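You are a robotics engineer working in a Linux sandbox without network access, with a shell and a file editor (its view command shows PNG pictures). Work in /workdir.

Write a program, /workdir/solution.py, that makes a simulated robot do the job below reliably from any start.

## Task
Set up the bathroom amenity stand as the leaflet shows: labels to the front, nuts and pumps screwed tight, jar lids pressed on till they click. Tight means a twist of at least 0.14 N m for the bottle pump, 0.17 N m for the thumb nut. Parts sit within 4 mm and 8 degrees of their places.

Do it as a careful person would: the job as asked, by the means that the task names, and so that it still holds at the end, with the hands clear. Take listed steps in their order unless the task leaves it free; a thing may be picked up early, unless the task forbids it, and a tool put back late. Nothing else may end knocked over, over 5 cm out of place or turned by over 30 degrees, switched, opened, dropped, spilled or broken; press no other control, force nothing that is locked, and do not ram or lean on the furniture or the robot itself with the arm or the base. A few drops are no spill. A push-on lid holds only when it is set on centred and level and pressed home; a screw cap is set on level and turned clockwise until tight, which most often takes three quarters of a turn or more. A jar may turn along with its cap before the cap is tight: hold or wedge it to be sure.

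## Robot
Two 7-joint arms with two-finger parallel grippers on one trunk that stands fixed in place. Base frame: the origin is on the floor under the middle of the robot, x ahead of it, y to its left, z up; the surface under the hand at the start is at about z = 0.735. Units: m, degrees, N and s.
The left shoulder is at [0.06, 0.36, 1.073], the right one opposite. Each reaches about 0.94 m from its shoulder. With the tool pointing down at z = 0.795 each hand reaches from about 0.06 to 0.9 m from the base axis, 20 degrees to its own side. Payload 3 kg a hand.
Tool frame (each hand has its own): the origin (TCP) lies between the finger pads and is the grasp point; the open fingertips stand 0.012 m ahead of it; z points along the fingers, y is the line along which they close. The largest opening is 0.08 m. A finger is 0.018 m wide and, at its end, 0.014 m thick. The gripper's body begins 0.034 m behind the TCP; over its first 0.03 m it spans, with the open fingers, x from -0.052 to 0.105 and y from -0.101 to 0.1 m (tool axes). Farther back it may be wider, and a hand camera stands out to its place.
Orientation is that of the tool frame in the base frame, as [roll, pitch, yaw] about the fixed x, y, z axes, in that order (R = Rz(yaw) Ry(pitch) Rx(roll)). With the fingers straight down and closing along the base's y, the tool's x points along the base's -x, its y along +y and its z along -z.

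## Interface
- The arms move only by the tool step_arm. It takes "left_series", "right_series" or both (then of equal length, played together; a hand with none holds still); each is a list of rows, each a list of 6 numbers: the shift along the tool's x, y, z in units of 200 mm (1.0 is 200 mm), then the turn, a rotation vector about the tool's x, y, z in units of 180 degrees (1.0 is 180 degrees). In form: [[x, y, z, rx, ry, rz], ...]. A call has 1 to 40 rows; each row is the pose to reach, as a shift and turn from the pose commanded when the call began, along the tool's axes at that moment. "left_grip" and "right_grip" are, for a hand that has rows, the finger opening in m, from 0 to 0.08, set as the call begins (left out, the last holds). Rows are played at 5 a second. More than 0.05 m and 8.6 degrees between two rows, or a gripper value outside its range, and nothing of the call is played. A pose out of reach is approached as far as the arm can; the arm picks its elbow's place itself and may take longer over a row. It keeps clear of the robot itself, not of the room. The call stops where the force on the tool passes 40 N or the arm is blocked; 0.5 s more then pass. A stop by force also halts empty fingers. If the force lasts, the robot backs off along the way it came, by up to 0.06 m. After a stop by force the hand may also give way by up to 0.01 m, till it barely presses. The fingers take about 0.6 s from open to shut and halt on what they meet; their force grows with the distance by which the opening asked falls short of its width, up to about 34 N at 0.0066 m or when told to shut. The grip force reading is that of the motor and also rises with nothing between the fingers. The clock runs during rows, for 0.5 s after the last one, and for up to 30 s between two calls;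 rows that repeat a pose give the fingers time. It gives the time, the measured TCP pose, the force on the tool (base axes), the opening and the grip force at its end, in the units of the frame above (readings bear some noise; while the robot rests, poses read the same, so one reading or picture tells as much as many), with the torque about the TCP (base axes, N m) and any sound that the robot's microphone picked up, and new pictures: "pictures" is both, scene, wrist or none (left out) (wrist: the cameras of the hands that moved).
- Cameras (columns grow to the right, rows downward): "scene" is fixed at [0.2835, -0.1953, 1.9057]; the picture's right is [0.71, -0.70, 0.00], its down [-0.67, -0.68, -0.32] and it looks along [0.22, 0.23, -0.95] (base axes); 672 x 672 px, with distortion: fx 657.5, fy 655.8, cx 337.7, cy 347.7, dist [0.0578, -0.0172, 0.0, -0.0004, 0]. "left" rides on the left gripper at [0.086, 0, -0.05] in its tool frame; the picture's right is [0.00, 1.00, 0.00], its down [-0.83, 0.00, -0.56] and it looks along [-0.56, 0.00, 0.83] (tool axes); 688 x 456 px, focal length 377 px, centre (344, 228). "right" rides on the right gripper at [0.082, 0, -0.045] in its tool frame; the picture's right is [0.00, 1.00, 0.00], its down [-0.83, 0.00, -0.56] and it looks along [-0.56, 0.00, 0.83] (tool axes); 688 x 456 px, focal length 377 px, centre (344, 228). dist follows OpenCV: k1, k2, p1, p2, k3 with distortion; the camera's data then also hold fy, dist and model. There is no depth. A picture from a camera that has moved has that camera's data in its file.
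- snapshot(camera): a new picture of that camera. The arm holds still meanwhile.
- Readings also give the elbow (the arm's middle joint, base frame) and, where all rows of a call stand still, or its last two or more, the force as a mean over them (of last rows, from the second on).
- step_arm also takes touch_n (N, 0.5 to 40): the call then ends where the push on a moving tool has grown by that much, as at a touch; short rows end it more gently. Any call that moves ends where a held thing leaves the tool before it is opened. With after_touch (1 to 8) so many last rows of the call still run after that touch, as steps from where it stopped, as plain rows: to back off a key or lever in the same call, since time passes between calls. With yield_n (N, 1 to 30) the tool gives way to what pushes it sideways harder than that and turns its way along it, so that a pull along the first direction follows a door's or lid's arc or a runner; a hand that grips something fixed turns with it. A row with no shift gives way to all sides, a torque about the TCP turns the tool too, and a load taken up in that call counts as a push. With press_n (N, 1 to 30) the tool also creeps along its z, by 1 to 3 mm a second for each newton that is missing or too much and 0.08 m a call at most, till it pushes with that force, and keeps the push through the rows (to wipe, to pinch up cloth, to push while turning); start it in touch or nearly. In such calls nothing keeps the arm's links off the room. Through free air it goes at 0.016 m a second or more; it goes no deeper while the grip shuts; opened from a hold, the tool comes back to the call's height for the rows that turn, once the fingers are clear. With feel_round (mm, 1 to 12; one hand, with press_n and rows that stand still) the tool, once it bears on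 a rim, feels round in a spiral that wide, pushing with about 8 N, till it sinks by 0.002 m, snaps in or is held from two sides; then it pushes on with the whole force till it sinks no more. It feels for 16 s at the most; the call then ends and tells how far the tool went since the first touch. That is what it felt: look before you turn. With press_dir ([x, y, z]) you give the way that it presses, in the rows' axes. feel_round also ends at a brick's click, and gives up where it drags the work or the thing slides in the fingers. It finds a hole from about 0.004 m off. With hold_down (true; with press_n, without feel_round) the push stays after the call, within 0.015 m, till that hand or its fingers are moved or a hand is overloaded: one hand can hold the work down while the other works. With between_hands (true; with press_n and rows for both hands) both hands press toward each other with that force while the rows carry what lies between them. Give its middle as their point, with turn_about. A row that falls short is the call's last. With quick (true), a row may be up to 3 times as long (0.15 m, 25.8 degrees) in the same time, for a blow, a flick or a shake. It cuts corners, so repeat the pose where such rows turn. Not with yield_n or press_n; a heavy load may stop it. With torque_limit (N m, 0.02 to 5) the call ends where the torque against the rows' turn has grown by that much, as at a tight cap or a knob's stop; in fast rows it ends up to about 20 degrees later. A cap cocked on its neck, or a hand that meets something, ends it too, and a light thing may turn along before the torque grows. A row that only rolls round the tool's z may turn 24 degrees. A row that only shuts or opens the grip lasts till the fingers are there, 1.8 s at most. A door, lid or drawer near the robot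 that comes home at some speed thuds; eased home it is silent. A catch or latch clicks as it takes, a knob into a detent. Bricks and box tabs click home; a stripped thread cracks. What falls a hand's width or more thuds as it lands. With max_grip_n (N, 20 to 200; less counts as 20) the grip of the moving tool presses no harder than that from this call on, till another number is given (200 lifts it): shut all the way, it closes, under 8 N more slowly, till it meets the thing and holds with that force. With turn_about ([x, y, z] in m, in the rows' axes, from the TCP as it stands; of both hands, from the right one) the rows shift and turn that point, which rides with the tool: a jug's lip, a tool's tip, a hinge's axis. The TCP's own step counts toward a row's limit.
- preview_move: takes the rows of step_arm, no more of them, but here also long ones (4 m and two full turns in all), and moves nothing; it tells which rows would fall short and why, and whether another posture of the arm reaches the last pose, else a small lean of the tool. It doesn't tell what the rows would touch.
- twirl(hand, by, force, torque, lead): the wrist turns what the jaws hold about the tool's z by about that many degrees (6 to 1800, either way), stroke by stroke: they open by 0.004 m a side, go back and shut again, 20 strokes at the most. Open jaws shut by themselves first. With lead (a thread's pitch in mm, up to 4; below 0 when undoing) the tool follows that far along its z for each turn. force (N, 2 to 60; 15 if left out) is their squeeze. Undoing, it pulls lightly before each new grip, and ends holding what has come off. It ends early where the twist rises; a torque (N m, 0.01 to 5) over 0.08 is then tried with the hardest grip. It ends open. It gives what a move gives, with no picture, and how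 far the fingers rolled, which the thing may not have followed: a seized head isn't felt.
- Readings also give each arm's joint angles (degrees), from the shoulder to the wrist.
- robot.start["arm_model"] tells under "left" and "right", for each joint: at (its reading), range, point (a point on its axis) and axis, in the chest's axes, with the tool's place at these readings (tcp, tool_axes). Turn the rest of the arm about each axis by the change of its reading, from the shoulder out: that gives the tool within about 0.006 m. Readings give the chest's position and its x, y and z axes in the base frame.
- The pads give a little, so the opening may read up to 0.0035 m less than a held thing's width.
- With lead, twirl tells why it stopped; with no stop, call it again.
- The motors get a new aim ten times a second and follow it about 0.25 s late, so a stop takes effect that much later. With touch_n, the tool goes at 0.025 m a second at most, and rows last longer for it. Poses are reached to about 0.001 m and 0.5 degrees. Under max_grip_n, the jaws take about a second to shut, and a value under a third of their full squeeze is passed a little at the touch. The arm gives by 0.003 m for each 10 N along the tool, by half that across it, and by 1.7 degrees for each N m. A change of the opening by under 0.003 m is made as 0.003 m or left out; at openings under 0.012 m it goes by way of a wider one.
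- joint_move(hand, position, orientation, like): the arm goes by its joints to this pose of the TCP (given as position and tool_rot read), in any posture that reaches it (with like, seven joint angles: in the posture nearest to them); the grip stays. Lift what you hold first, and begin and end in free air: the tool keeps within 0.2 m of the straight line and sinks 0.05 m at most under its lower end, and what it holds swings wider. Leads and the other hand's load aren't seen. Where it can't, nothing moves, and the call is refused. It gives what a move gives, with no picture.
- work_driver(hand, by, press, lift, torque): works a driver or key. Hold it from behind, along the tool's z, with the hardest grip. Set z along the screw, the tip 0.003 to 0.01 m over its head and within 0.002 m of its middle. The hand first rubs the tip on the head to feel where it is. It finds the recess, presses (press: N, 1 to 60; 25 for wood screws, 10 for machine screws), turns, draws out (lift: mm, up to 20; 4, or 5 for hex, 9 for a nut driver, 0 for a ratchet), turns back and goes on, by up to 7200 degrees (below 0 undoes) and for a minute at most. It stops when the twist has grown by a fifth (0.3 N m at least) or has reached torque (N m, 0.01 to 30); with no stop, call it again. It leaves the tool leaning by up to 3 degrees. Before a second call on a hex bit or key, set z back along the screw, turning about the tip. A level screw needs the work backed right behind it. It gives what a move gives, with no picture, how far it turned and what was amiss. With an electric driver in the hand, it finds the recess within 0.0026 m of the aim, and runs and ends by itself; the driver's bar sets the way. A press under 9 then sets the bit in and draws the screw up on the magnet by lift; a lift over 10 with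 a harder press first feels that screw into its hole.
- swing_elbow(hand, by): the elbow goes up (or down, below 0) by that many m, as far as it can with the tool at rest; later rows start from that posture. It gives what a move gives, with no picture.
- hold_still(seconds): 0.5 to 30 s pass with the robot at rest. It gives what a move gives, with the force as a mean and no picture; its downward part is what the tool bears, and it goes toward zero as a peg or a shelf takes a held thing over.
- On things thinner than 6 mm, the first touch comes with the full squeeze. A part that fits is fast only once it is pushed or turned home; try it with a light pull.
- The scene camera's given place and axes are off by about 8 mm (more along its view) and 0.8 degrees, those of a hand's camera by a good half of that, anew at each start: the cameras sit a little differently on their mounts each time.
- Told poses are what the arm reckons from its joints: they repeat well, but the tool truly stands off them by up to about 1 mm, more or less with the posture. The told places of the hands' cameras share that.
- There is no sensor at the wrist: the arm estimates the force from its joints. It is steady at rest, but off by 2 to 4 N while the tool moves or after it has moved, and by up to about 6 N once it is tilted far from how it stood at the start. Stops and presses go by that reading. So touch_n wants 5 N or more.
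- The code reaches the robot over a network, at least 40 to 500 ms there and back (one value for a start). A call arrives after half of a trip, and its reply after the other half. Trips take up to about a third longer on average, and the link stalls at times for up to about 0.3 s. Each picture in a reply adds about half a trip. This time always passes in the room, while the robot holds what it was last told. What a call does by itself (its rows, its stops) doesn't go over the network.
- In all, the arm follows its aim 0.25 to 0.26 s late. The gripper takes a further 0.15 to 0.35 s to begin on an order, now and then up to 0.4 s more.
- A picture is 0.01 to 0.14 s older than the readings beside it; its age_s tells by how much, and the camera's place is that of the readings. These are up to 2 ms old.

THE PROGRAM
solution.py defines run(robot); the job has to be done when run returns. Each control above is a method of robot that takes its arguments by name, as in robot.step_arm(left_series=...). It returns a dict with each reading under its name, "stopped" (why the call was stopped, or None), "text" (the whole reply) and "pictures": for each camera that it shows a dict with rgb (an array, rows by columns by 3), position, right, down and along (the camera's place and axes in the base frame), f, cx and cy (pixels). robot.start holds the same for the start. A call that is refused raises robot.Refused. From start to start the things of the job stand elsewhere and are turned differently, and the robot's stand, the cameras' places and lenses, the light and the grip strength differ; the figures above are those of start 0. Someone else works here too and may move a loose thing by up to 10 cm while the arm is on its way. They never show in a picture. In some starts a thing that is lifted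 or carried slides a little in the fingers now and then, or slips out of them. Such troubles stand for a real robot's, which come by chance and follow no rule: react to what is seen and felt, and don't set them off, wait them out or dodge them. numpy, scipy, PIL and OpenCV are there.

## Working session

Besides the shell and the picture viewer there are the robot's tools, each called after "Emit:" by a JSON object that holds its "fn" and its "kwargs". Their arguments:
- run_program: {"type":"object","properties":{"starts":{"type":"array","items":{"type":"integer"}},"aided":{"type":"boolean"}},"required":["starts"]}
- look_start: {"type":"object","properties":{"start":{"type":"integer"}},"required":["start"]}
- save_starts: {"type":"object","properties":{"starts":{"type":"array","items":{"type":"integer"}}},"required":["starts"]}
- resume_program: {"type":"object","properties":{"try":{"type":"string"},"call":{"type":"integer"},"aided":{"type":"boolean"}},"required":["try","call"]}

Start 0 reads:
time_s: 0.0
left_position: [0.5072, 0.2176, 1.0742]
left_tool_rot: [-180.0, 0.0, -180.0]
left_wrist_force: [0.0, 0.0, 0.0]
left_moment: [0.0, 0.0, 0.0]
left_gripper_width: 0.08
left_gripper_force: 0.2
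left_joint angles: [9.4, -13.6, 7.9, 133.1, 2.1, 60.4, 16.0]
left_elbow: [0.063, 0.3481, 1.399]
right_position: [0.5889, -0.1503, 1.0534]
right_tool_rot: [-180.0, 0.0, 179.9]
right_wrist_force: [0.0, 0.0, 0.0]
right_moment: [0.0, 0.0, 0.0]
right_gripper_width: 0.08
right_gripper_force: 0.1
right_joint angles: [16.7, 4.6, 5.0, 115.5, -0.5, 59.9, 22.1]
right_elbow: [0.161, -0.322, 1.381]
chest position: [0.0, -0.0, 1.0729]
chest axes: [[1.0, 0.0, 0.0], [0.0, 1.0, 0.0], [0.0, 0.0, 1.0]]
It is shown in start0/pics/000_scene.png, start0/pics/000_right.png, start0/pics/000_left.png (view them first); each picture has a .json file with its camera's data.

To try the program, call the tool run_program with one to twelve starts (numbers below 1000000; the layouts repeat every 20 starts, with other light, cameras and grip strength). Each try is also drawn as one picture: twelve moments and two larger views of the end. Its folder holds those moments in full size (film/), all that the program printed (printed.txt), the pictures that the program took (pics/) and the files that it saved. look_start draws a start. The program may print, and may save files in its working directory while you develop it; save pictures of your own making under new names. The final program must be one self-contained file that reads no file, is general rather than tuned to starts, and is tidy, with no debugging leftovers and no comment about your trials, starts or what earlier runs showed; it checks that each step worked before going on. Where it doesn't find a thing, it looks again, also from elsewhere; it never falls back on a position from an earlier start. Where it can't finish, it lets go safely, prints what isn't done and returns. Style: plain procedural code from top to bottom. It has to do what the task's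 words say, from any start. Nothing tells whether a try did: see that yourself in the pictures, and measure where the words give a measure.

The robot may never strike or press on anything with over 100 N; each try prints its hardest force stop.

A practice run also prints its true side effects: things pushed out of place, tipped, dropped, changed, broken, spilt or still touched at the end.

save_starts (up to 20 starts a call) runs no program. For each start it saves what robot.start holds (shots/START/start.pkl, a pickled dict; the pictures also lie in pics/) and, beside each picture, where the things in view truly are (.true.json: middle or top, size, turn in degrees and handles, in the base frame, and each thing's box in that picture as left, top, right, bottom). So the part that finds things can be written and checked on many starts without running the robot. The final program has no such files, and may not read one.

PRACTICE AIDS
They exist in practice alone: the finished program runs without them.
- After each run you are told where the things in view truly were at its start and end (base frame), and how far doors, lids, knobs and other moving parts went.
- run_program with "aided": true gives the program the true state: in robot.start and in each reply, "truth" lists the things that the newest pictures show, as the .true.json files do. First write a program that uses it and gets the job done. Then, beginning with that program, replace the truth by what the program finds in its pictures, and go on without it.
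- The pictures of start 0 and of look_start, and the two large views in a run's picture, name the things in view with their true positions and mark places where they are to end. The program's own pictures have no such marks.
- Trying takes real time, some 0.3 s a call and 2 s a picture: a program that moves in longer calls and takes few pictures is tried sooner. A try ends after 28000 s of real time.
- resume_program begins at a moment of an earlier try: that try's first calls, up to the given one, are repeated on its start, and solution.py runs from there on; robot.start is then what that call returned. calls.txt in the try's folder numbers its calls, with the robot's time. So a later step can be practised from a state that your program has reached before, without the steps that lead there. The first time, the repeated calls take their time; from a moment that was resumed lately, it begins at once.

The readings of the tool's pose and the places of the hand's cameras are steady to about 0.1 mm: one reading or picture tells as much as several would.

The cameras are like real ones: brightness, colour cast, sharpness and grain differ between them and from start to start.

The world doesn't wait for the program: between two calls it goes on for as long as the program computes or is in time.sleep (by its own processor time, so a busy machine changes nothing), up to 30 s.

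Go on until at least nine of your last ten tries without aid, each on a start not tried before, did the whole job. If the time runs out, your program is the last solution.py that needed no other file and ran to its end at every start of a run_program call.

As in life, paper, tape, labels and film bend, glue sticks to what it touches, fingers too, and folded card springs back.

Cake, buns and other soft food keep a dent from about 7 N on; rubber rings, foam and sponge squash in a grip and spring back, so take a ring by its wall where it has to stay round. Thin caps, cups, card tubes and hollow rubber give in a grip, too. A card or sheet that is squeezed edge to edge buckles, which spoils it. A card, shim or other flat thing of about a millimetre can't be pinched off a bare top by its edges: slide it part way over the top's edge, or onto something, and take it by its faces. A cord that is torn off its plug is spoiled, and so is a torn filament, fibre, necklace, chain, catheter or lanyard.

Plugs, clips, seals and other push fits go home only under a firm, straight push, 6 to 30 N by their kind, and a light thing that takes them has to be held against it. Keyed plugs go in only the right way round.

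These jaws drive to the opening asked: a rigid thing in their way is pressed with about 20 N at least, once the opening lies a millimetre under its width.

```bash
cd /workdir; ls -laR . | head -50; cat start0/pics/*.json; nproc; free -g; python3 -c "import cv2, scipy, numpy; print(cv2.__version__, scipy.__version__, numpy.__version__)"; pip list 2>/dev/null
```

```text
.:
total 16
drwxr-xr-x  4 agent agent 4096 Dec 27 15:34 .
drwxr-xr-x 22 root  root  4096 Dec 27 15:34 ..
drwxr-xr-x  2 agent agent 4096 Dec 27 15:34 pics
drwxr-xr-x  3 agent agent 4096 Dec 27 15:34 start0

./pics:
total 8
drwxr-xr-x 2 agent agent 4096 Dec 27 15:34 .
drwxr-xr-x 4 agent agent 4096 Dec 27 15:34 ..

./start0:
total 12
drwxr-xr-x 3 agent agent 4096 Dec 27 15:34 .
drwxr-xr-x 4 agent agent 4096 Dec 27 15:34 ..
drwxr-xr-x 2 agent agent 4096 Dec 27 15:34 pics

./start0/pics:
total 1504
drwxr-xr-x 2 agent agent   4096 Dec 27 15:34 .
drwxr-xr-x 3 agent agent   4096 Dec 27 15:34 ..
-rw-r--r-- 1 agent agent    192 Jan  1  1970 000_left.json
-rw-r--r-- 1 agent agent 453161 Jan  1  1970 000_left.png
-rw-r--r-- 1 agent agent    194 Jan  1  1970 000_right.json
-rw-r--r-- 1 agent agent 411388 Jan  1  1970 000_right.png
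-rw-r--r-- 1 agent agent    275 Jan  1  1970 000_scene.json
-rw-r--r-- 1 agent agent 649100 Jan  1  1970 000_scene.png
{"position": [0.4213, 0.2179, 1.1247], "right": [-0.0003, 1.0, 0.0], "down": [0.8262, 0.0002, 0.5633], "along": [0.5633, 0.0002, -0.8262], "f": 376.7, "cx": 344.0, "cy": 228.0, "age_s": 0.043}{"position": [0.5072, -0.1498, 1.0982], "right": [0.001, 1.0, -0.0], "down": [0.8263, -0.0008, 0.5632], "along": [0.5632, -0.0006, -0.8263], "f": 376.7, "cx": 344.0, "cy": 228.0, "age_s": 0.038}{"position": [0.2835, -0.1953, 1.9057], "right": [0.7123, -0.7018, 0.0], "down": [-0.6654, -0.6754, -0.3179], "along": [0.2231, 0.2264, -0.9481], "f": 657.5, "cx": 337.7, "cy": 347.7, "fy": 655.8, "dist": [0.0578, -0.0172, 0.0, -0.0004, 0], "model": "radial", "age_s": 0.111}2
               total        used        free      shared  buff/cache   available
Mem:               3           0           3           0           0           3
Swap:              0           0           0
4.12.0 1.16.1 2.3.5
```

View /workdir/start0/pics/000_scene.png

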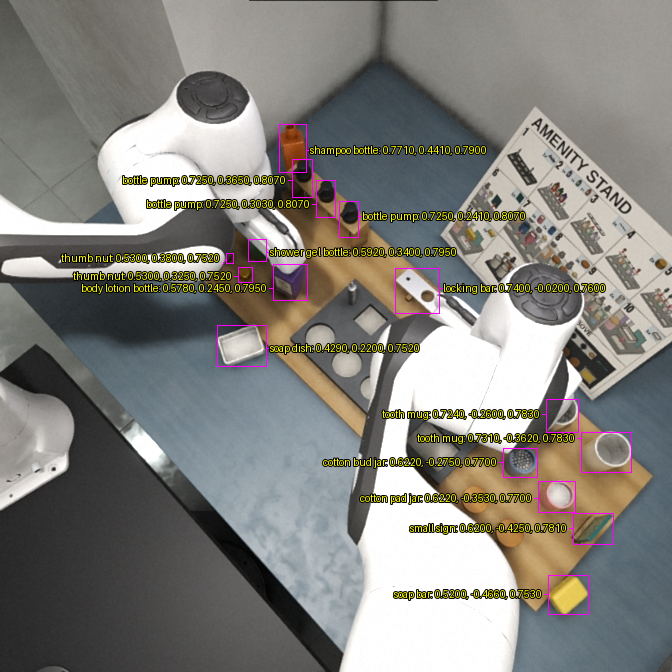

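View /workdir/start0/pics/000_right.png

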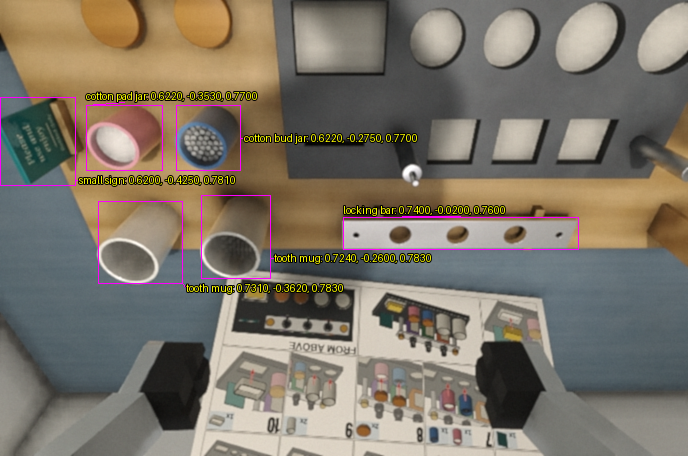

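View /workdir/start0/pics/000_left.png

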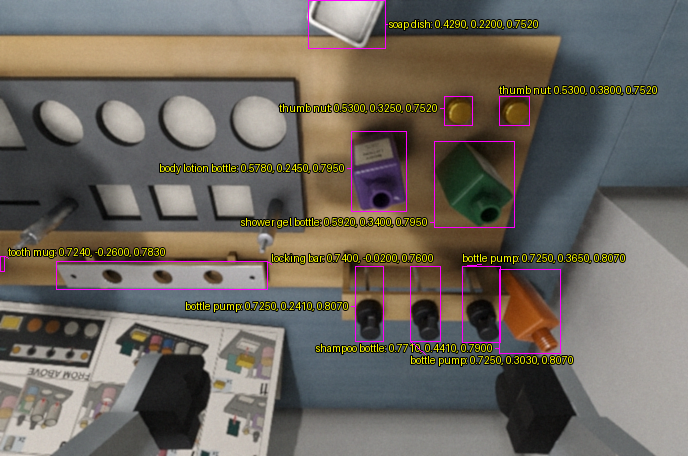

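Emit:
{"fn": "save_starts", "kwargs": {"starts": [0,1,2,3,4,5,6,7,8,9,10,11,12,13,14,15,16,17,18,19]}}

```text
shots/0: start.pkl, pics/000_scene.true.json, pics/000_right.true.json, pics/000_left.true.json
shots/1: start.pkl, pics/000_scene.true.json, pics/000_right.true.json, pics/000_left.true.json
shots/2: start.pkl, pics/000_scene.true.json, pics/000_right.true.json, pics/000_left.true.json
shots/3: start.pkl, pics/000_scene.true.json, pics/000_right.true.json, pics/000_left.true.json
shots/4: start.pkl, pics/000_scene.true.json, pics/000_right.true.json, pics/000_left.true.json
shots/5: start.pkl, pics/000_scene.true.json, pics/000_right.true.json, pics/000_left.true.json
shots/6: start.pkl, pics/000_scene.true.json, pics/000_right.true.json, pics/000_left.true.json
shots/7: start.pkl, pics/000_scene.true.json, pics/000_right.true.json, pics/000_left.true.json
shots/8: start.pkl, pics/000_scene.true.json, pics/000_right.true.json, pics/000_left.true.json
shots/9: start.pkl, pics/000_scene.true.json, pics/000_right.true.json, pics/000_left.true.json
shots/10: start.pkl, pics/000_scene.true.json, pics/000_right.true.json, pics/000_left.true.json
shots/11: start.pkl, pics/000_scene.true.json, pics/000_right.true.json, pics/000_left.true.json
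shots/12: start.pkl, pics/000_scene.true.json, pics/000_right.true.json, pics/000_left.true.json
shots/13: start.pkl, pics/000_scene.true.json, pics/000_right.true.json, pics/000_left.true.json
shots/14: start.pkl, pics/000_scene.true.json, pics/000_right.true.json, pics/000_left.true.json
shots/15: start.pkl, pics/000_scene.true.json, pics/000_right.true.json, pics/000_left.true.json
shots/16: start.pkl, pics/000_scene.true.json, pics/000_right.true.json, pics/000_left.true.json
shots/17: start.pkl, pics/000_scene.true.json, pics/000_right.true.json, pics/000_left.true.json
shots/18: start.pkl, pics/000_scene.true.json, pics/000_right.true.json, pics/000_left.true.json
shots/19: start.pkl, pics/000_scene.true.json, pics/000_right.true.json, pics/000_left.true.json
```

```bash
cd /workdir; ls -R shots/0; cat shots/0/pics/*.true.json; python3 -c "
import pickle
s=pickle.load(open('shots/0/start.pkl','rb'))
for k,v in s.items():
    if k=='pictures':
        for c,p in v.items(): print(c,{a:(b if a!='rgb' else b.shape) for a,b in p.items()})
    else: print(k,repr(v))
"
```

```text
shots/0:
pics
start.pkl

shots/0/pics:
000_left.json
000_left.png
000_left.true.json
000_right.json
000_right.png
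000_right.true.json
000_scene.json
000_scene.png
000_scene.true.json
{"time_s": 0.0, "things": [{"name": "tooth mug", "centre": [0.724, -0.26, 0.783], "size": [0.057, 0.056, 0.078], "yaw": 33.0, "tilt": 0, "foot_top_z": [0.744, 0.822], "box": [0, 256, 4, 271]}, {"name": "tooth mug", "centre": [0.731, -0.362, 0.783], "size": [0.057, 0.056, 0.078], "yaw": -169.0, "tilt": 0, "foot_top_z": [0.744, 0.822]}, {"name": "cotton bud jar", "centre": [0.622, -0.275, 0.77], "size": [0.044, 0.044, 0.052], "yaw": -90.0, "tilt": 0, "foot_top_z": [0.744, 0.796]}, {"name": "cotton pad jar", "centre": [0.622, -0.353, 0.77], "size": [0.044, 0.044, 0.052], "yaw": -90.0, "tilt": 0, "foot_top_z": [0.744, 0.796]}, {"name": "soap dish", "centre": [0.429, 0.22, 0.752], "size": [0.076, 0.054, 0.024], "yaw": 155.0, "tilt": 6, "foot_top_z": [0.735, 0.769], "box": [308, 0, 385, 48]}, {"name": "small sign", "centre": [0.62, -0.425, 0.781], "size": [0.056, 0.005, 0.074], "yaw": 0.0, "tilt": 0, "foot_top_z": [0.744, 0.818]}, {"name": "shampoo bottle", "centre": [0.771, 0.441, 0.79], "size": [0.044, 0.044, 0.102], "yaw": 147.0, "tilt": 19, "foot_top_z": [0.734, 0.845], "box": [499, 269, 560, 353]}, {"name": "shower gel bottle", "centre": [0.592, 0.34, 0.795], "size": [0.044, 0.044, 0.102], "yaw": -126.0, "tilt": 0, "foot_top_z": [0.744, 0.846], "box": [434, 141, 514, 227]}, {"name": "body lotion bottle", "centre": [0.578, 0.245, 0.795], "size": [0.044, 0.044, 0.102], "yaw": -76.0, "tilt": 0, "foot_top_z": [0.744, 0.846], "box": [351, 131, 406, 211]}, {"name": "locking bar", "centre": [0.74, -0.02, 0.76], "size": [0.26, 0.038, 0.008], "yaw": -90.0, "tilt": 0, "foot_top_z": [0.756, 0.764], "box": [56, 261, 267, 289]}, {"name": "soap bar", "centre": [0.52, -0.466, 0.753], "size": [0.056, 0.036, 0.026], "yaw":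 -8.0, "tilt": 15, "foot_top_z": [0.735, 0.771]}, {"name": "bottle pump", "centre": [0.725, 0.365, 0.807], "size": [0.03, 0.04, 0.11], "yaw": -90.0, "tilt": 0, "foot_top_z": [0.752, 0.862], "box": [462, 266, 500, 342]}, {"name": "bottle pump", "centre": [0.725, 0.303, 0.807], "size": [0.03, 0.04, 0.11], "yaw": -90.0, "tilt": 0, "foot_top_z": [0.752, 0.862], "box": [410, 266, 440, 341]}, {"name": "bottle pump", "centre": [0.725, 0.241, 0.807], "size": [0.03, 0.04, 0.11], "yaw": -90.0, "tilt": 0, "foot_top_z": [0.752, 0.862], "box": [355, 266, 383, 341]}, {"name": "thumb nut", "centre": [0.53, 0.38, 0.752], "size": [0.024, 0.024, 0.017], "yaw": -90.0, "tilt": 0, "foot_top_z": [0.744, 0.761], "box": [499, 96, 529, 125]}, {"name": "thumb nut", "centre": [0.53, 0.325, 0.752], "size": [0.024, 0.024, 0.017], "yaw": -90.0, "tilt": 0, "foot_top_z": [0.744, 0.761], "box": [444, 96, 472, 125]}]}{"time_s": 0.0, "things": [{"name": "tooth mug", "centre": [0.724, -0.26, 0.783], "size": [0.057, 0.056, 0.078], "yaw": 33.0, "tilt": 0, "foot_top_z": [0.744, 0.822], "box": [201, 195, 270, 278]}, {"name": "tooth mug", "centre": [0.731, -0.362, 0.783], "size": [0.057, 0.056, 0.078], "yaw": -169.0, "tilt": 0, "foot_top_z": [0.744, 0.822], "box": [98, 201, 182, 283]}, {"name": "cotton bud jar", "centre": [0.622, -0.275, 0.77], "size": [0.044, 0.044, 0.052], "yaw": -90.0, "tilt": 0, "foot_top_z": [0.744, 0.796], "box": [176, 105, 240, 170]}, {"name": "cotton pad jar", "centre": [0.622, -0.353, 0.77], "size": [0.044, 0.044, 0.052], "yaw": -90.0, "tilt": 0, "foot_top_z": [0.744, 0.796], "box": [86, 105, 162, 170]}, {"name": "soap dish", "centre": [0.429, 0.22, 0.752], "size": [0.076, 0.054, 0.024], "yaw": 155.0, "tilt": 6, "foot_top_z": [0.735, 0.769]}, {"name": "small sign", "centre": [0.62, -0.425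, 0.781], "size": [0.056, 0.005, 0.074], "yaw": 0.0, "tilt": 0, "foot_top_z": [0.744, 0.818], "box": [0, 97, 75, 185]}, {"name": "shampoo bottle", "centre": [0.771, 0.441, 0.79], "size": [0.044, 0.044, 0.102], "yaw": 147.0, "tilt": 19, "foot_top_z": [0.734, 0.845]}, {"name": "shower gel bottle", "centre": [0.592, 0.34, 0.795], "size": [0.044, 0.044, 0.102], "yaw": -126.0, "tilt": 0, "foot_top_z": [0.744, 0.846]}, {"name": "body lotion bottle", "centre": [0.578, 0.245, 0.795], "size": [0.044, 0.044, 0.102], "yaw": -76.0, "tilt": 0, "foot_top_z": [0.744, 0.846]}, {"name": "locking bar", "centre": [0.74, -0.02, 0.76], "size": [0.26, 0.038, 0.008], "yaw": -90.0, "tilt": 0, "foot_top_z": [0.756, 0.764], "box": [343, 217, 578, 249]}, {"name": "soap bar", "centre": [0.52, -0.466, 0.753], "size": [0.056, 0.036, 0.026], "yaw": -8.0, "tilt": 15, "foot_top_z": [0.735, 0.771]}, {"name": "bottle pump", "centre": [0.725, 0.365, 0.807], "size": [0.03, 0.04, 0.11], "yaw": -90.0, "tilt": 0, "foot_top_z": [0.752, 0.862]}, {"name": "bottle pump", "centre": [0.725, 0.303, 0.807], "size": [0.03, 0.04, 0.11], "yaw": -90.0, "tilt": 0, "foot_top_z": [0.752, 0.862]}, {"name": "bottle pump", "centre": [0.725, 0.241, 0.807], "size": [0.03, 0.04, 0.11], "yaw": -90.0, "tilt": 0, "foot_top_z": [0.752, 0.862]}, {"name": "thumb nut", "centre": [0.53, 0.38, 0.752], "size": [0.024, 0.024, 0.017], "yaw": -90.0, "tilt": 0, "foot_top_z": [0.744, 0.761]}, {"name": "thumb nut", "centre": [0.53, 0.325, 0.752], "size": [0.024, 0.024, 0.017], "yaw": -90.0, "tilt": 0, "foot_top_z": [0.744, 0.761]}]}{"time_s": 0.0, "things": [{"name": "tooth mug", "centre": [0.724, -0.26, 0.783], "size": [0.057, 0.056, 0.078], "yaw": 33.0, "tilt": 0, "foot_top_z": [0.744, 0.822], "box": [546, 399, 578, 432]}, {"name": "tooth mug",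 "centre": [0.731, -0.362, 0.783], "size": [0.057, 0.056, 0.078], "yaw": -169.0, "tilt": 0, "foot_top_z": [0.744, 0.822], "box": [581, 432, 631, 472]}, {"name": "cotton bud jar", "centre": [0.622, -0.275, 0.77], "size": [0.044, 0.044, 0.052], "yaw": -90.0, "tilt": 0, "foot_top_z": [0.744, 0.796], "box": [503, 448, 537, 477]}, {"name": "cotton pad jar", "centre": [0.622, -0.353, 0.77], "size": [0.044, 0.044, 0.052], "yaw": -90.0, "tilt": 0, "foot_top_z": [0.744, 0.796], "box": [538, 481, 575, 512]}, {"name": "soap dish", "centre": [0.429, 0.22, 0.752], "size": [0.076, 0.054, 0.024], "yaw": 155.0, "tilt": 6, "foot_top_z": [0.735, 0.769], "box": [217, 325, 266, 366]}, {"name": "small sign", "centre": [0.62, -0.425, 0.781], "size": [0.056, 0.005, 0.074], "yaw": 0.0, "tilt": 0, "foot_top_z": [0.744, 0.818], "box": [573, 513, 613, 544]}, {"name": "shampoo bottle", "centre": [0.771, 0.441, 0.79], "size": [0.044, 0.044, 0.102], "yaw": 147.0, "tilt": 19, "foot_top_z": [0.734, 0.845], "box": [279, 124, 306, 172]}, {"name": "shower gel bottle", "centre": [0.592, 0.34, 0.795], "size": [0.044, 0.044, 0.102], "yaw": -126.0, "tilt": 0, "foot_top_z": [0.744, 0.846], "box": [248, 239, 266, 261]}, {"name": "body lotion bottle", "centre": [0.578, 0.245, 0.795], "size": [0.044, 0.044, 0.102], "yaw": -76.0, "tilt": 0, "foot_top_z": [0.744, 0.846], "box": [273, 264, 307, 300]}, {"name": "locking bar", "centre": [0.74, -0.02, 0.76], "size": [0.26, 0.038, 0.008], "yaw": -90.0, "tilt": 0, "foot_top_z": [0.756, 0.764], "box": [395, 268, 439, 313]}, {"name": "soap bar", "centre": [0.52, -0.466, 0.753], "size": [0.056, 0.036, 0.026], "yaw": -8.0, "tilt": 15, "foot_top_z": [0.735, 0.771], "box": [548, 575, 588, 614]}, {"name": "bottle pump", "centre": [0.725, 0.365, 0.807], "size": [0.03, 0.04, 0.11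], "yaw": -90.0, "tilt": 0, "foot_top_z": [0.752, 0.862], "box": [292, 159, 312, 197]}, {"name": "bottle pump", "centre": [0.725, 0.303, 0.807], "size": [0.03, 0.04, 0.11], "yaw": -90.0, "tilt": 0, "foot_top_z": [0.752, 0.862], "box": [316, 180, 335, 217]}, {"name": "bottle pump", "centre": [0.725, 0.241, 0.807], "size": [0.03, 0.04, 0.11], "yaw": -90.0, "tilt": 0, "foot_top_z": [0.752, 0.862], "box": [339, 201, 358, 237]}, {"name": "thumb nut", "centre": [0.53, 0.38, 0.752], "size": [0.024, 0.024, 0.017], "yaw": -90.0, "tilt": 0, "foot_top_z": [0.744, 0.761], "box": [226, 253, 233, 263]}, {"name": "thumb nut", "centre": [0.53, 0.325, 0.752], "size": [0.024, 0.024, 0.017], "yaw": -90.0, "tilt": 0, "foot_top_z": [0.744, 0.761], "box": [238, 267, 252, 282]}]}stopped None
text 'time_s: 0.0\nleft_position: [0.5072, 0.2176, 1.0742]\nleft_tool_rot: [-180.0, 0.0, -180.0]\nleft_wrist_force: [0.0, 0.0, 0.0]\nleft_moment: [0.0, 0.0, 0.0]\nleft_gripper_width: 0.08\nleft_gripper_force: 0.2\nleft_joint angles: [9.4, -13.6, 7.9, 133.1, 2.1, 60.4, 16.0]\nleft_elbow: [0.063, 0.3481, 1.399]\nright_position: [0.5889, -0.1503, 1.0534]\nright_tool_rot: [-180.0, 0.0, 179.9]\nright_wrist_force: [0.0, 0.0, 0.0]\nright_moment: [0.0, 0.0, 0.0]\nright_gripper_width: 0.08\nright_gripper_force: 0.1\nright_joint angles: [16.7, 4.6, 5.0, 115.5, -0.5, 59.9, 22.1]\nright_elbow: [0.161, -0.322, 1.381]\nchest position: [0.0, -0.0, 1.0729]\nchest axes: [[1.0, 0.0, 0.0], [0.0, 1.0, 0.0], [0.0, 0.0, 1.0]]'
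time_s 0.0
left_position [0.5072, 0.2176, 1.0742]
left_tool_rot [-180.0, 0.0, -180.0]
left_wrist_force [0.0, 0.0, 0.0]
left_moment [0.0, 0.0, 0.0]
left_gripper_width 0.08
left_gripper_force 0.2
left_joint angles [9.4, -13.6, 7.9, 133.1, 2.1, 60.4, 16.0]
left_elbow [0.063, 0.3481, 1.399]
right_position [0.5889, -0.1503, 1.0534]
right_tool_rot [-180.0, 0.0, 179.9]
right_wrist_force [0.0, 0.0, 0.0]
right_moment [0.0, 0.0, 0.0]
right_gripper_width 0.08
right_gripper_force 0.1
right_joint angles [16.7, 4.6, 5.0, 115.5, -0.5, 59.9, 22.1]
right_elbow [0.161, -0.322, 1.381]
chest position [0.0, -0.0, 1.0729]
chest axes [[1.0, 0.0, 0.0], [0.0, 1.0, 0.0], [0.0, 0.0, 1.0]]
scene {'position': array([ 0.2835, -0.1953,  1.9057]), 'right': array([ 0.7123, -0.7018,  0.    ]), 'down': array([-0.6654, -0.6754, -0.3179]), 'along': array([ 0.2231,  0.2264, -0.9481]), 'f': 657.5, 'cx': 337.7, 'cy': 347.7, 'fy': 655.8, 'dist': array([ 0.0578, -0.0172,  0.    , -0.0004,  0.    ]), 'model': 'radial', 'age_s': 0.111, 'rgb': (672, 672, 3)}
right {'position': array([ 0.5072, -0.1498,  1.0982]), 'right': array([ 0.001,  1.   , -0.   ]), 'down': array([ 8.263e-01, -8.000e-04,  5.632e-01]), 'along': array([ 5.632e-01, -6.000e-04, -8.263e-01]), 'f': 376.7, 'cx': 344.0, 'cy': 228.0, 'age_s': 0.038, 'rgb': (456, 688, 3)}
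left {'position': array([0.4213, 0.2179, 1.1247]), 'right': array([-3.e-04,  1.e+00,  0.e+00]), 'down': array([8.262e-01, 2.000e-04, 5.633e-01]), 'along': array([ 5.633e-01,  2.000e-04, -8.262e-01]), 'f': 376.7, 'cx': 344.0, 'cy': 228.0, 'age_s': 0.043, 'rgb': (456, 688, 3)}
arm_model {'left': {'at': [9.35, -13.59, 7.9, 133.12, 2.13, 60.36, 15.97], 'range': [[-164.0, 164.0], [-99.0, 99.0], [-164.0, 164.0], [6.0, 174.0], [-164.0, 164.0], [-33.0, 179.0], [-209.0, 119.0]], 'point': [[0.06, 0.36, 0.0], [0.06, 0.36, 0.0], [-0.0133, 0.3721, 0.3071], [0.0632, 0.348, 0.3264], [0.4225, 0.2419, 0.2081], [0.4225, 0.2419, 0.2081], [0.5071, 0.2176, 0.1012]], 'axis': [[0.0, 0.0, -1.0], [0.1625, 0.9867, 0.0], [0.2319, -0.0382, -0.972], [0.2929, 0.9556, 0.0323], [-0.8356, 0.2394, 0.4944], [0.2754, 0.9613, 0.0], [-0.0001, 0.0001, 1.0]], 'slides': [False, False, False, False, False, False, False], 'tcp': [0.5071, 0.2176, 0.0012], 'tool_axes': [[-1.0, 0.0004, -0.0001], [0.0004, 1.0, -0.0001], [0.0001, -0.0001, -1.0]]}, 'right': {'at': [16.71, 4.6, 5.04, 115.49, -0.49, 59.93, 22.05], 'range': [[-164.0, 164.0], [-99.0, 99.0], [-164.0, 164.0], [6.0, 174.0], [-164.0, 164.0], [-33.0, 179.0], [-209.0, 119.0]], 'point': [[0.06, -0.36, 0.0], [0.06, -0.36, 0.0], [0.0843, -0.3527, 0.315], [0.1607, -0.3222, 0.3084], [0.5074, -0.183, 0.1873], [0.5074, -0.183, 0.1873], [0.589, -0.1501, 0.0803]], 'axis': [[0.0, 0.0, 1.0], [-0.2876, 0.9577, 0.0], [0.0769, 0.0231, 0.9968], [-0.3703, 0.9289, 0.007], [0.8025, 0.3237, -0.5012], [-0.3743, 0.9273, -0.0003], [0.0, -0.0003, -1.0]], 'slides': [False, False, False, False, False, False, False], 'tcp': [0.589, -0.1502, -0.0197], 'tool_axes': [[-1.0, 0.0013, 0.0], [0.0013, 1.0, -0.0003], [0.0, -0.0003, -1.0]]}}
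```

```bash
cd /workdir; cat > /tmp/t.py <<'E'
import json,pickle
for s in range(20):
    th={}
    for c in ['scene','left','right']:
        for t in json.load(open(f'shots/{s}/pics/000_{c}.true.json'))['things']:
            th[(t['name'],tuple(t['centre']))]=t
    st=pickle.load(open(f'shots/{s}/start.pkl','rb'))
    print('==',s,st['left_position'],st['right_position'],st['chest position'],st['pictures']['scene']['position'],st['pictures']['left']['f'],st['pictures']['right']['f'], st['pictures']['left'].keys() if s==1 else '')
    if s<6:
      for k in sorted(th):
        t=th[k]; print('  ',t['name'],t['centre'],t['size'],t['yaw'],t['tilt'])
E
python3 /tmp/t.py
python3 -c "
from PIL import Image
for k in range(5):
    im=Image.new('RGB',(672*2,672*2))
    for i in range(4):
        im.paste(Image.open(f'shots/{k*4+i}/pics/000_scene.png'),((i%2)*672,(i//2)*672))
    im.save(f'/tmp/m{k}.png')
"
```

```text
== 0 [0.5072, 0.2176, 1.0742] [0.5889, -0.1503, 1.0534] [0.0, -0.0, 1.0729] [ 0.2835 -0.1953  1.9057] 376.7 376.7 
   body lotion bottle [0.578, 0.245, 0.795] [0.044, 0.044, 0.102] -76.0 0
   bottle pump [0.725, 0.241, 0.807] [0.03, 0.04, 0.11] -90.0 0
   bottle pump [0.725, 0.303, 0.807] [0.03, 0.04, 0.11] -90.0 0
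   bottle pump [0.725, 0.365, 0.807] [0.03, 0.04, 0.11] -90.0 0
   cotton bud jar [0.622, -0.275, 0.77] [0.044, 0.044, 0.052] -90.0 0
   cotton pad jar [0.622, -0.353, 0.77] [0.044, 0.044, 0.052] -90.0 0
   locking bar [0.74, -0.02, 0.76] [0.26, 0.038, 0.008] -90.0 0
   shampoo bottle [0.771, 0.441, 0.79] [0.044, 0.044, 0.102] 147.0 19
   shower gel bottle [0.592, 0.34, 0.795] [0.044, 0.044, 0.102] -126.0 0
   small sign [0.62, -0.425, 0.781] [0.056, 0.005, 0.074] 0.0 0
   soap bar [0.52, -0.466, 0.753] [0.056, 0.036, 0.026] -8.0 15
   soap dish [0.429, 0.22, 0.752] [0.076, 0.054, 0.024] 155.0 6
   thumb nut [0.53, 0.325, 0.752] [0.024, 0.024, 0.017] -90.0 0
   thumb nut [0.53, 0.38, 0.752] [0.024, 0.024, 0.017] -90.0 0
   tooth mug [0.724, -0.26, 0.783] [0.057, 0.056, 0.078] 33.0 0
   tooth mug [0.731, -0.362, 0.783] [0.057, 0.056, 0.078] -169.0 0
== 1 [0.5024, 0.1024, 1.0362] [0.4782, -0.2752, 1.07] [0.0, -0.0, 1.0729] [ 0.4371 -0.2844  1.8072] 376.7 376.7 dict_keys(['position', 'right', 'down', 'along', 'f', 'cx', 'cy', 'age_s', 'rgb'])
   body lotion bottle [0.732, 0.072, 0.795] [0.044, 0.044, 0.102] -90.0 0
   bottle pump [0.825, 0.091, 0.807] [0.03, 0.04, 0.11] -90.0 0
   bottle pump [0.825, 0.153, 0.807] [0.03, 0.04, 0.11] -90.0 0
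   bottle pump [0.825, 0.215, 0.807] [0.03, 0.04, 0.11] -90.0 0
   cotton bud jar [0.722, -0.425, 0.77] [0.044, 0.044, 0.052] -90.0 0
   cotton pad jar [0.722, -0.503, 0.77] [0.044, 0.044, 0.052] -90.0 0
   locking bar [0.84, -0.17, 0.76] [0.26, 0.038, 0.008] -90.0 0
   shampoo bottle [0.733, 0.25, 0.795] [0.044, 0.044, 0.102] 140.0 0
   shower gel bottle [0.732, 0.146, 0.795] [0.044, 0.044, 0.102] -90.0 0
   small sign [0.72, -0.575, 0.781] [0.056, 0.005, 0.074] 0.0 0
   soap bar [0.605, -0.569, 0.757] [0.056, 0.036, 0.026] -12.0 0
   soap dish [0.577, 0.09, 0.756] [0.076, 0.054, 0.024] -106.0 0
   thumb nut [0.63, 0.175, 0.752] [0.024, 0.024, 0.017] -90.0 0
   thumb nut [0.637, 0.248, 0.752] [0.024, 0.024, 0.017] 50.0 0
   tooth mug [0.804, -0.436, 0.783] [0.057, 0.056, 0.078] -109.0 0
   tooth mug [0.847, -0.526, 0.783] [0.057, 0.056, 0.078] 139.0 0
== 2 [0.5238, 0.8199, 1.0459] [0.6266, -0.181, 1.0185] [-0.0, -0.0, 1.073] [0.3341 0.7579 1.8328] 376.7 376.7 
   body lotion bottle [0.854, 0.461, 0.757] [0.044, 0.044, 0.102] 91.0 90
   bottle pump [0.825, 0.241, 0.807] [0.03, 0.04, 0.11] -90.0 0
   bottle pump [0.825, 0.303, 0.807] [0.03, 0.04, 0.11] -90.0 0
   bottle pump [0.825, 0.365, 0.807] [0.03, 0.04, 0.11] -90.0 0
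   cotton bud jar [0.722, -0.275, 0.77] [0.044, 0.044, 0.052] -90.0 0
   cotton pad jar [0.722, -0.353, 0.77] [0.044, 0.044, 0.052] -90.0 0
   locking bar [0.84, -0.02, 0.76] [0.26, 0.038, 0.008] -90.0 0
   shampoo bottle [0.705, 0.381, 0.795] [0.044, 0.044, 0.102] -180.0 0
   shower gel bottle [0.74, 0.245, 0.795] [0.044, 0.044, 0.102] -18.0 0
   small sign [0.72, -0.425, 0.781] [0.056, 0.005, 0.074] 0.0 0
   soap bar [0.591, -0.446, 0.757] [0.056, 0.036, 0.026] 13.0 0
   soap dish [0.556, -0.042, 0.754] [0.076, 0.054, 0.024] 88.0 15
   thumb nut [0.63, 0.325, 0.752] [0.024, 0.024, 0.017] -90.0 0
   thumb nut [0.63, 0.38, 0.752] [0.024, 0.024, 0.017] -90.0 0
   tooth mug [0.818, -0.282, 0.783] [0.057, 0.056, 0.078] -90.0 0
   tooth mug [0.871, -0.362, 0.783] [0.057, 0.056, 0.078] 84.0 0
== 3 [0.6134, 0.1962, 1.057] [0.5782, -0.2409, 1.0748] [-0.0, -0.0002, 1.073] [ 0.3303 -0.5314  2.1102] 376.7 376.7 
   body lotion bottle [0.732, 0.172, 0.795] [0.044, 0.044, 0.102] -90.0 0
   bottle pump [0.825, 0.191, 0.807] [0.03, 0.04, 0.11] -90.0 0
   bottle pump [0.825, 0.253, 0.807] [0.03, 0.04, 0.11] -90.0 0
   bottle pump [0.825, 0.315, 0.807] [0.03, 0.04, 0.11] -90.0 0
   cotton bud jar [0.722, -0.325, 0.77] [0.044, 0.044, 0.052] -90.0 0
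   cotton pad jar [0.707, -0.417, 0.77] [0.044, 0.044, 0.052] -118.0 0
   locking bar [0.84, -0.07, 0.76] [0.26, 0.038, 0.008] -90.0 0
   shampoo bottle [0.677, 0.315, 0.795] [0.044, 0.044, 0.102] -87.0 0
   shower gel bottle [0.747, 0.245, 0.795] [0.044, 0.044, 0.102] 167.0 0
   small sign [0.72, -0.475, 0.781] [0.056, 0.005, 0.074] 0.0 0
   soap bar [0.597, -0.506, 0.756] [0.056, 0.036, 0.026] 83.0 16
   soap dish [0.516, 0.149, 0.747] [0.076, 0.054, 0.024] -114.0 0
   thumb nut [0.621, 0.319, 0.752] [0.024, 0.024, 0.017] 115.0 0
   thumb nut [0.63, 0.275, 0.752] [0.024, 0.024, 0.017] -90.0 0
   tooth mug [0.802, -0.441, 0.783] [0.057, 0.056, 0.078] -128.0 0
   tooth mug [0.855, -0.337, 0.783] [0.057, 0.056, 0.078] 160.0 0
== 4 [0.4716, 0.2262, 1.0684] [0.5506, -0.2215, 1.021] [0.0001, 0.0, 1.0729] [0.0426 0.942  1.5973] 376.7 376.7 
   body lotion bottle [0.599, 0.228, 0.795] [0.044, 0.044, 0.102] 91.0 0
   bottle pump [0.725, 0.241, 0.807] [0.03, 0.04, 0.11] -90.0 0
   bottle pump [0.725, 0.303, 0.807] [0.03, 0.04, 0.11] -90.0 0
   bottle pump [0.725, 0.365, 0.807] [0.03, 0.04, 0.11] -90.0 0
   cotton bud jar [0.622, -0.275, 0.77] [0.044, 0.044, 0.052] -90.0 0
   cotton pad jar [0.629, -0.341, 0.77] [0.044, 0.044, 0.052] 100.0 0
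   locking bar [0.74, -0.02, 0.76] [0.26, 0.038, 0.008] -90.0 0
   shampoo bottle [0.655, 0.404, 0.795] [0.044, 0.044, 0.102] 91.0 0
   shower gel bottle [0.627, 0.323, 0.795] [0.044, 0.044, 0.102] -64.0 0
   small sign [0.62, -0.425, 0.781] [0.056, 0.005, 0.074] 0.0 0
   soap bar [0.521, -0.462, 0.755] [0.056, 0.036, 0.026] 114.0 12
   soap dish [0.53, 0.245, 0.756] [0.076, 0.054, 0.024] -90.0 0
   thumb nut [0.53, 0.325, 0.752] [0.024, 0.024, 0.017] -90.0 0
   thumb nut [0.541, 0.391, 0.752] [0.024, 0.024, 0.017] -56.0 0
   tooth mug [0.712, -0.403, 0.783] [0.057, 0.056, 0.078] -110.0 0
   tooth mug [0.768, -0.29, 0.783] [0.057, 0.056, 0.078] 106.0 0
== 5 [0.6052, 0.2511, 1.0285] [0.5302, -0.1862, 1.0892] [0.0001, 0.0001, 1.0728] [0.2727 0.8069 1.9493] 376.7 376.7 
   body lotion bottle [0.616, 0.238, 0.795] [0.044, 0.044, 0.102] 9.0 0
   bottle pump [0.725, 0.191, 0.807] [0.03, 0.04, 0.11] -90.0 0
   bottle pump [0.725, 0.253, 0.807] [0.03, 0.04, 0.11] -90.0 0
   bottle pump [0.725, 0.315, 0.807] [0.03, 0.04, 0.11] -90.0 0
   cotton bud jar [0.622, -0.325, 0.77] [0.044, 0.044, 0.052] -90.0 0
   cotton pad jar [0.622, -0.403, 0.77] [0.044, 0.044, 0.052] -90.0 0
   locking bar [0.74, -0.07, 0.76] [0.26, 0.038, 0.008] -90.0 0
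   shampoo bottle [0.61, 0.44, 0.757] [0.044, 0.044, 0.102] 0.0 90
   shower gel bottle [0.613, 0.305, 0.795] [0.044, 0.044, 0.102] 99.0 0
   small sign [0.62, -0.475, 0.781] [0.056, 0.005, 0.074] 0.0 0
   soap bar [0.47, -0.491, 0.757] [0.056, 0.036, 0.026] -118.0 0
   soap dish [0.53, 0.195, 0.756] [0.076, 0.054, 0.024] -90.0 0
   thumb nut [0.53, 0.275, 0.752] [0.024, 0.024, 0.017] -90.0 0
   thumb nut [0.544, 0.327, 0.752] [0.024, 0.024, 0.017] 8.0 0
   tooth mug [0.736, -0.356, 0.783] [0.057, 0.056, 0.078] -104.0 0
   tooth mug [0.843, -0.438, 0.762] [0.057, 0.056, 0.078] -73.0 88
== 6 [0.5199, 0.1332, 1.0863] [0.5006, -0.2747, 1.0818] [0.0, 0.0002, 1.0731] [0.5098 0.7121 1.482 ] 376.7 376.7 
== 7 [0.526, 0.3039, 1.0031] [0.5076, -0.1866, 1.0103] [0.0001, -0.0, 1.0731] [-0.2025  1.1271  1.3588] 376.7 376.7 
== 8 [0.5521, 0.1334, 1.0964] [0.4683, -0.2203, 1.041] [-0.0, 0.0001, 1.0731] [ 0.3355 -0.415   1.8653] 376.7 376.7 
== 9 [0.6276, 0.1801, 1.0786] [0.6162, -0.2635, 1.1011] [0.0, -0.0, 1.073] [0.1274 0.6921 1.151 ] 376.7 376.7 
== 10 [0.6209, 0.3204, 1.0291] [0.6594, -0.2206, 1.1009] [0.0002, 0.0, 1.073] [-0.0065  0.7682  1.2087] 376.7 376.7 
== 11 [0.5956, 0.121, 1.0714] [0.4498, -0.3552, 1.0447] [0.0001, 0.0, 1.0731] [ 0.0703 -0.4356  2.1747] 376.7 376.7 
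== 12 [0.561, 0.3569, 1.0416] [0.6438, -0.1402, 1.0478] [-0.0002, 0.0001, 1.0731] [0.0932 0.7568 1.1911] 376.7 376.7 
== 13 [0.5355, 0.318, 1.0493] [0.6088, -0.1803, 1.0093] [-0.0001, 0.0001, 1.073] [0.3441 0.6115 1.7114] 376.7 376.7 
== 14 [0.5487, 0.1688, 1.0413] [0.5489, -0.2922, 1.0557] [0.0001, 0.0, 1.0731] [0.2566 0.6844 1.3744] 376.7 376.7 
== 15 [0.6425, 0.1561, 1.0128] [0.5582, -0.3542, 1.0706] [-0.0, -0.0001, 1.0732] [0.201  0.5851 1.957 ] 376.7 376.7 
== 16 [0.5346, 0.3142, 1.0318] [0.4963, -0.2125, 1.0776] [0.0, 0.0001, 1.073] [ 0.3478 -0.2518  2.2032] 376.7 376.7 
== 17 [0.6175, 0.132, 1.0642] [0.5576, -0.3142, 1.05] [-0.0, -0.0001, 1.0729] [0.174  0.6287 1.472 ] 376.7 376.7 
== 18 [0.5097, 0.2064, 1.0765] [0.5123, -0.1753, 1.0983] [0.0, -0.0, 1.073] [ 0.1059 -0.6173  1.4496] 376.7 376.7 
== 19 [0.5307, 0.3161, 1.0676] [0.6454, -0.2032, 1.0155] [-0.0001, -0.0001, 1.0729] [0.2616 0.8736 1.1338] 376.7 376.7 
```

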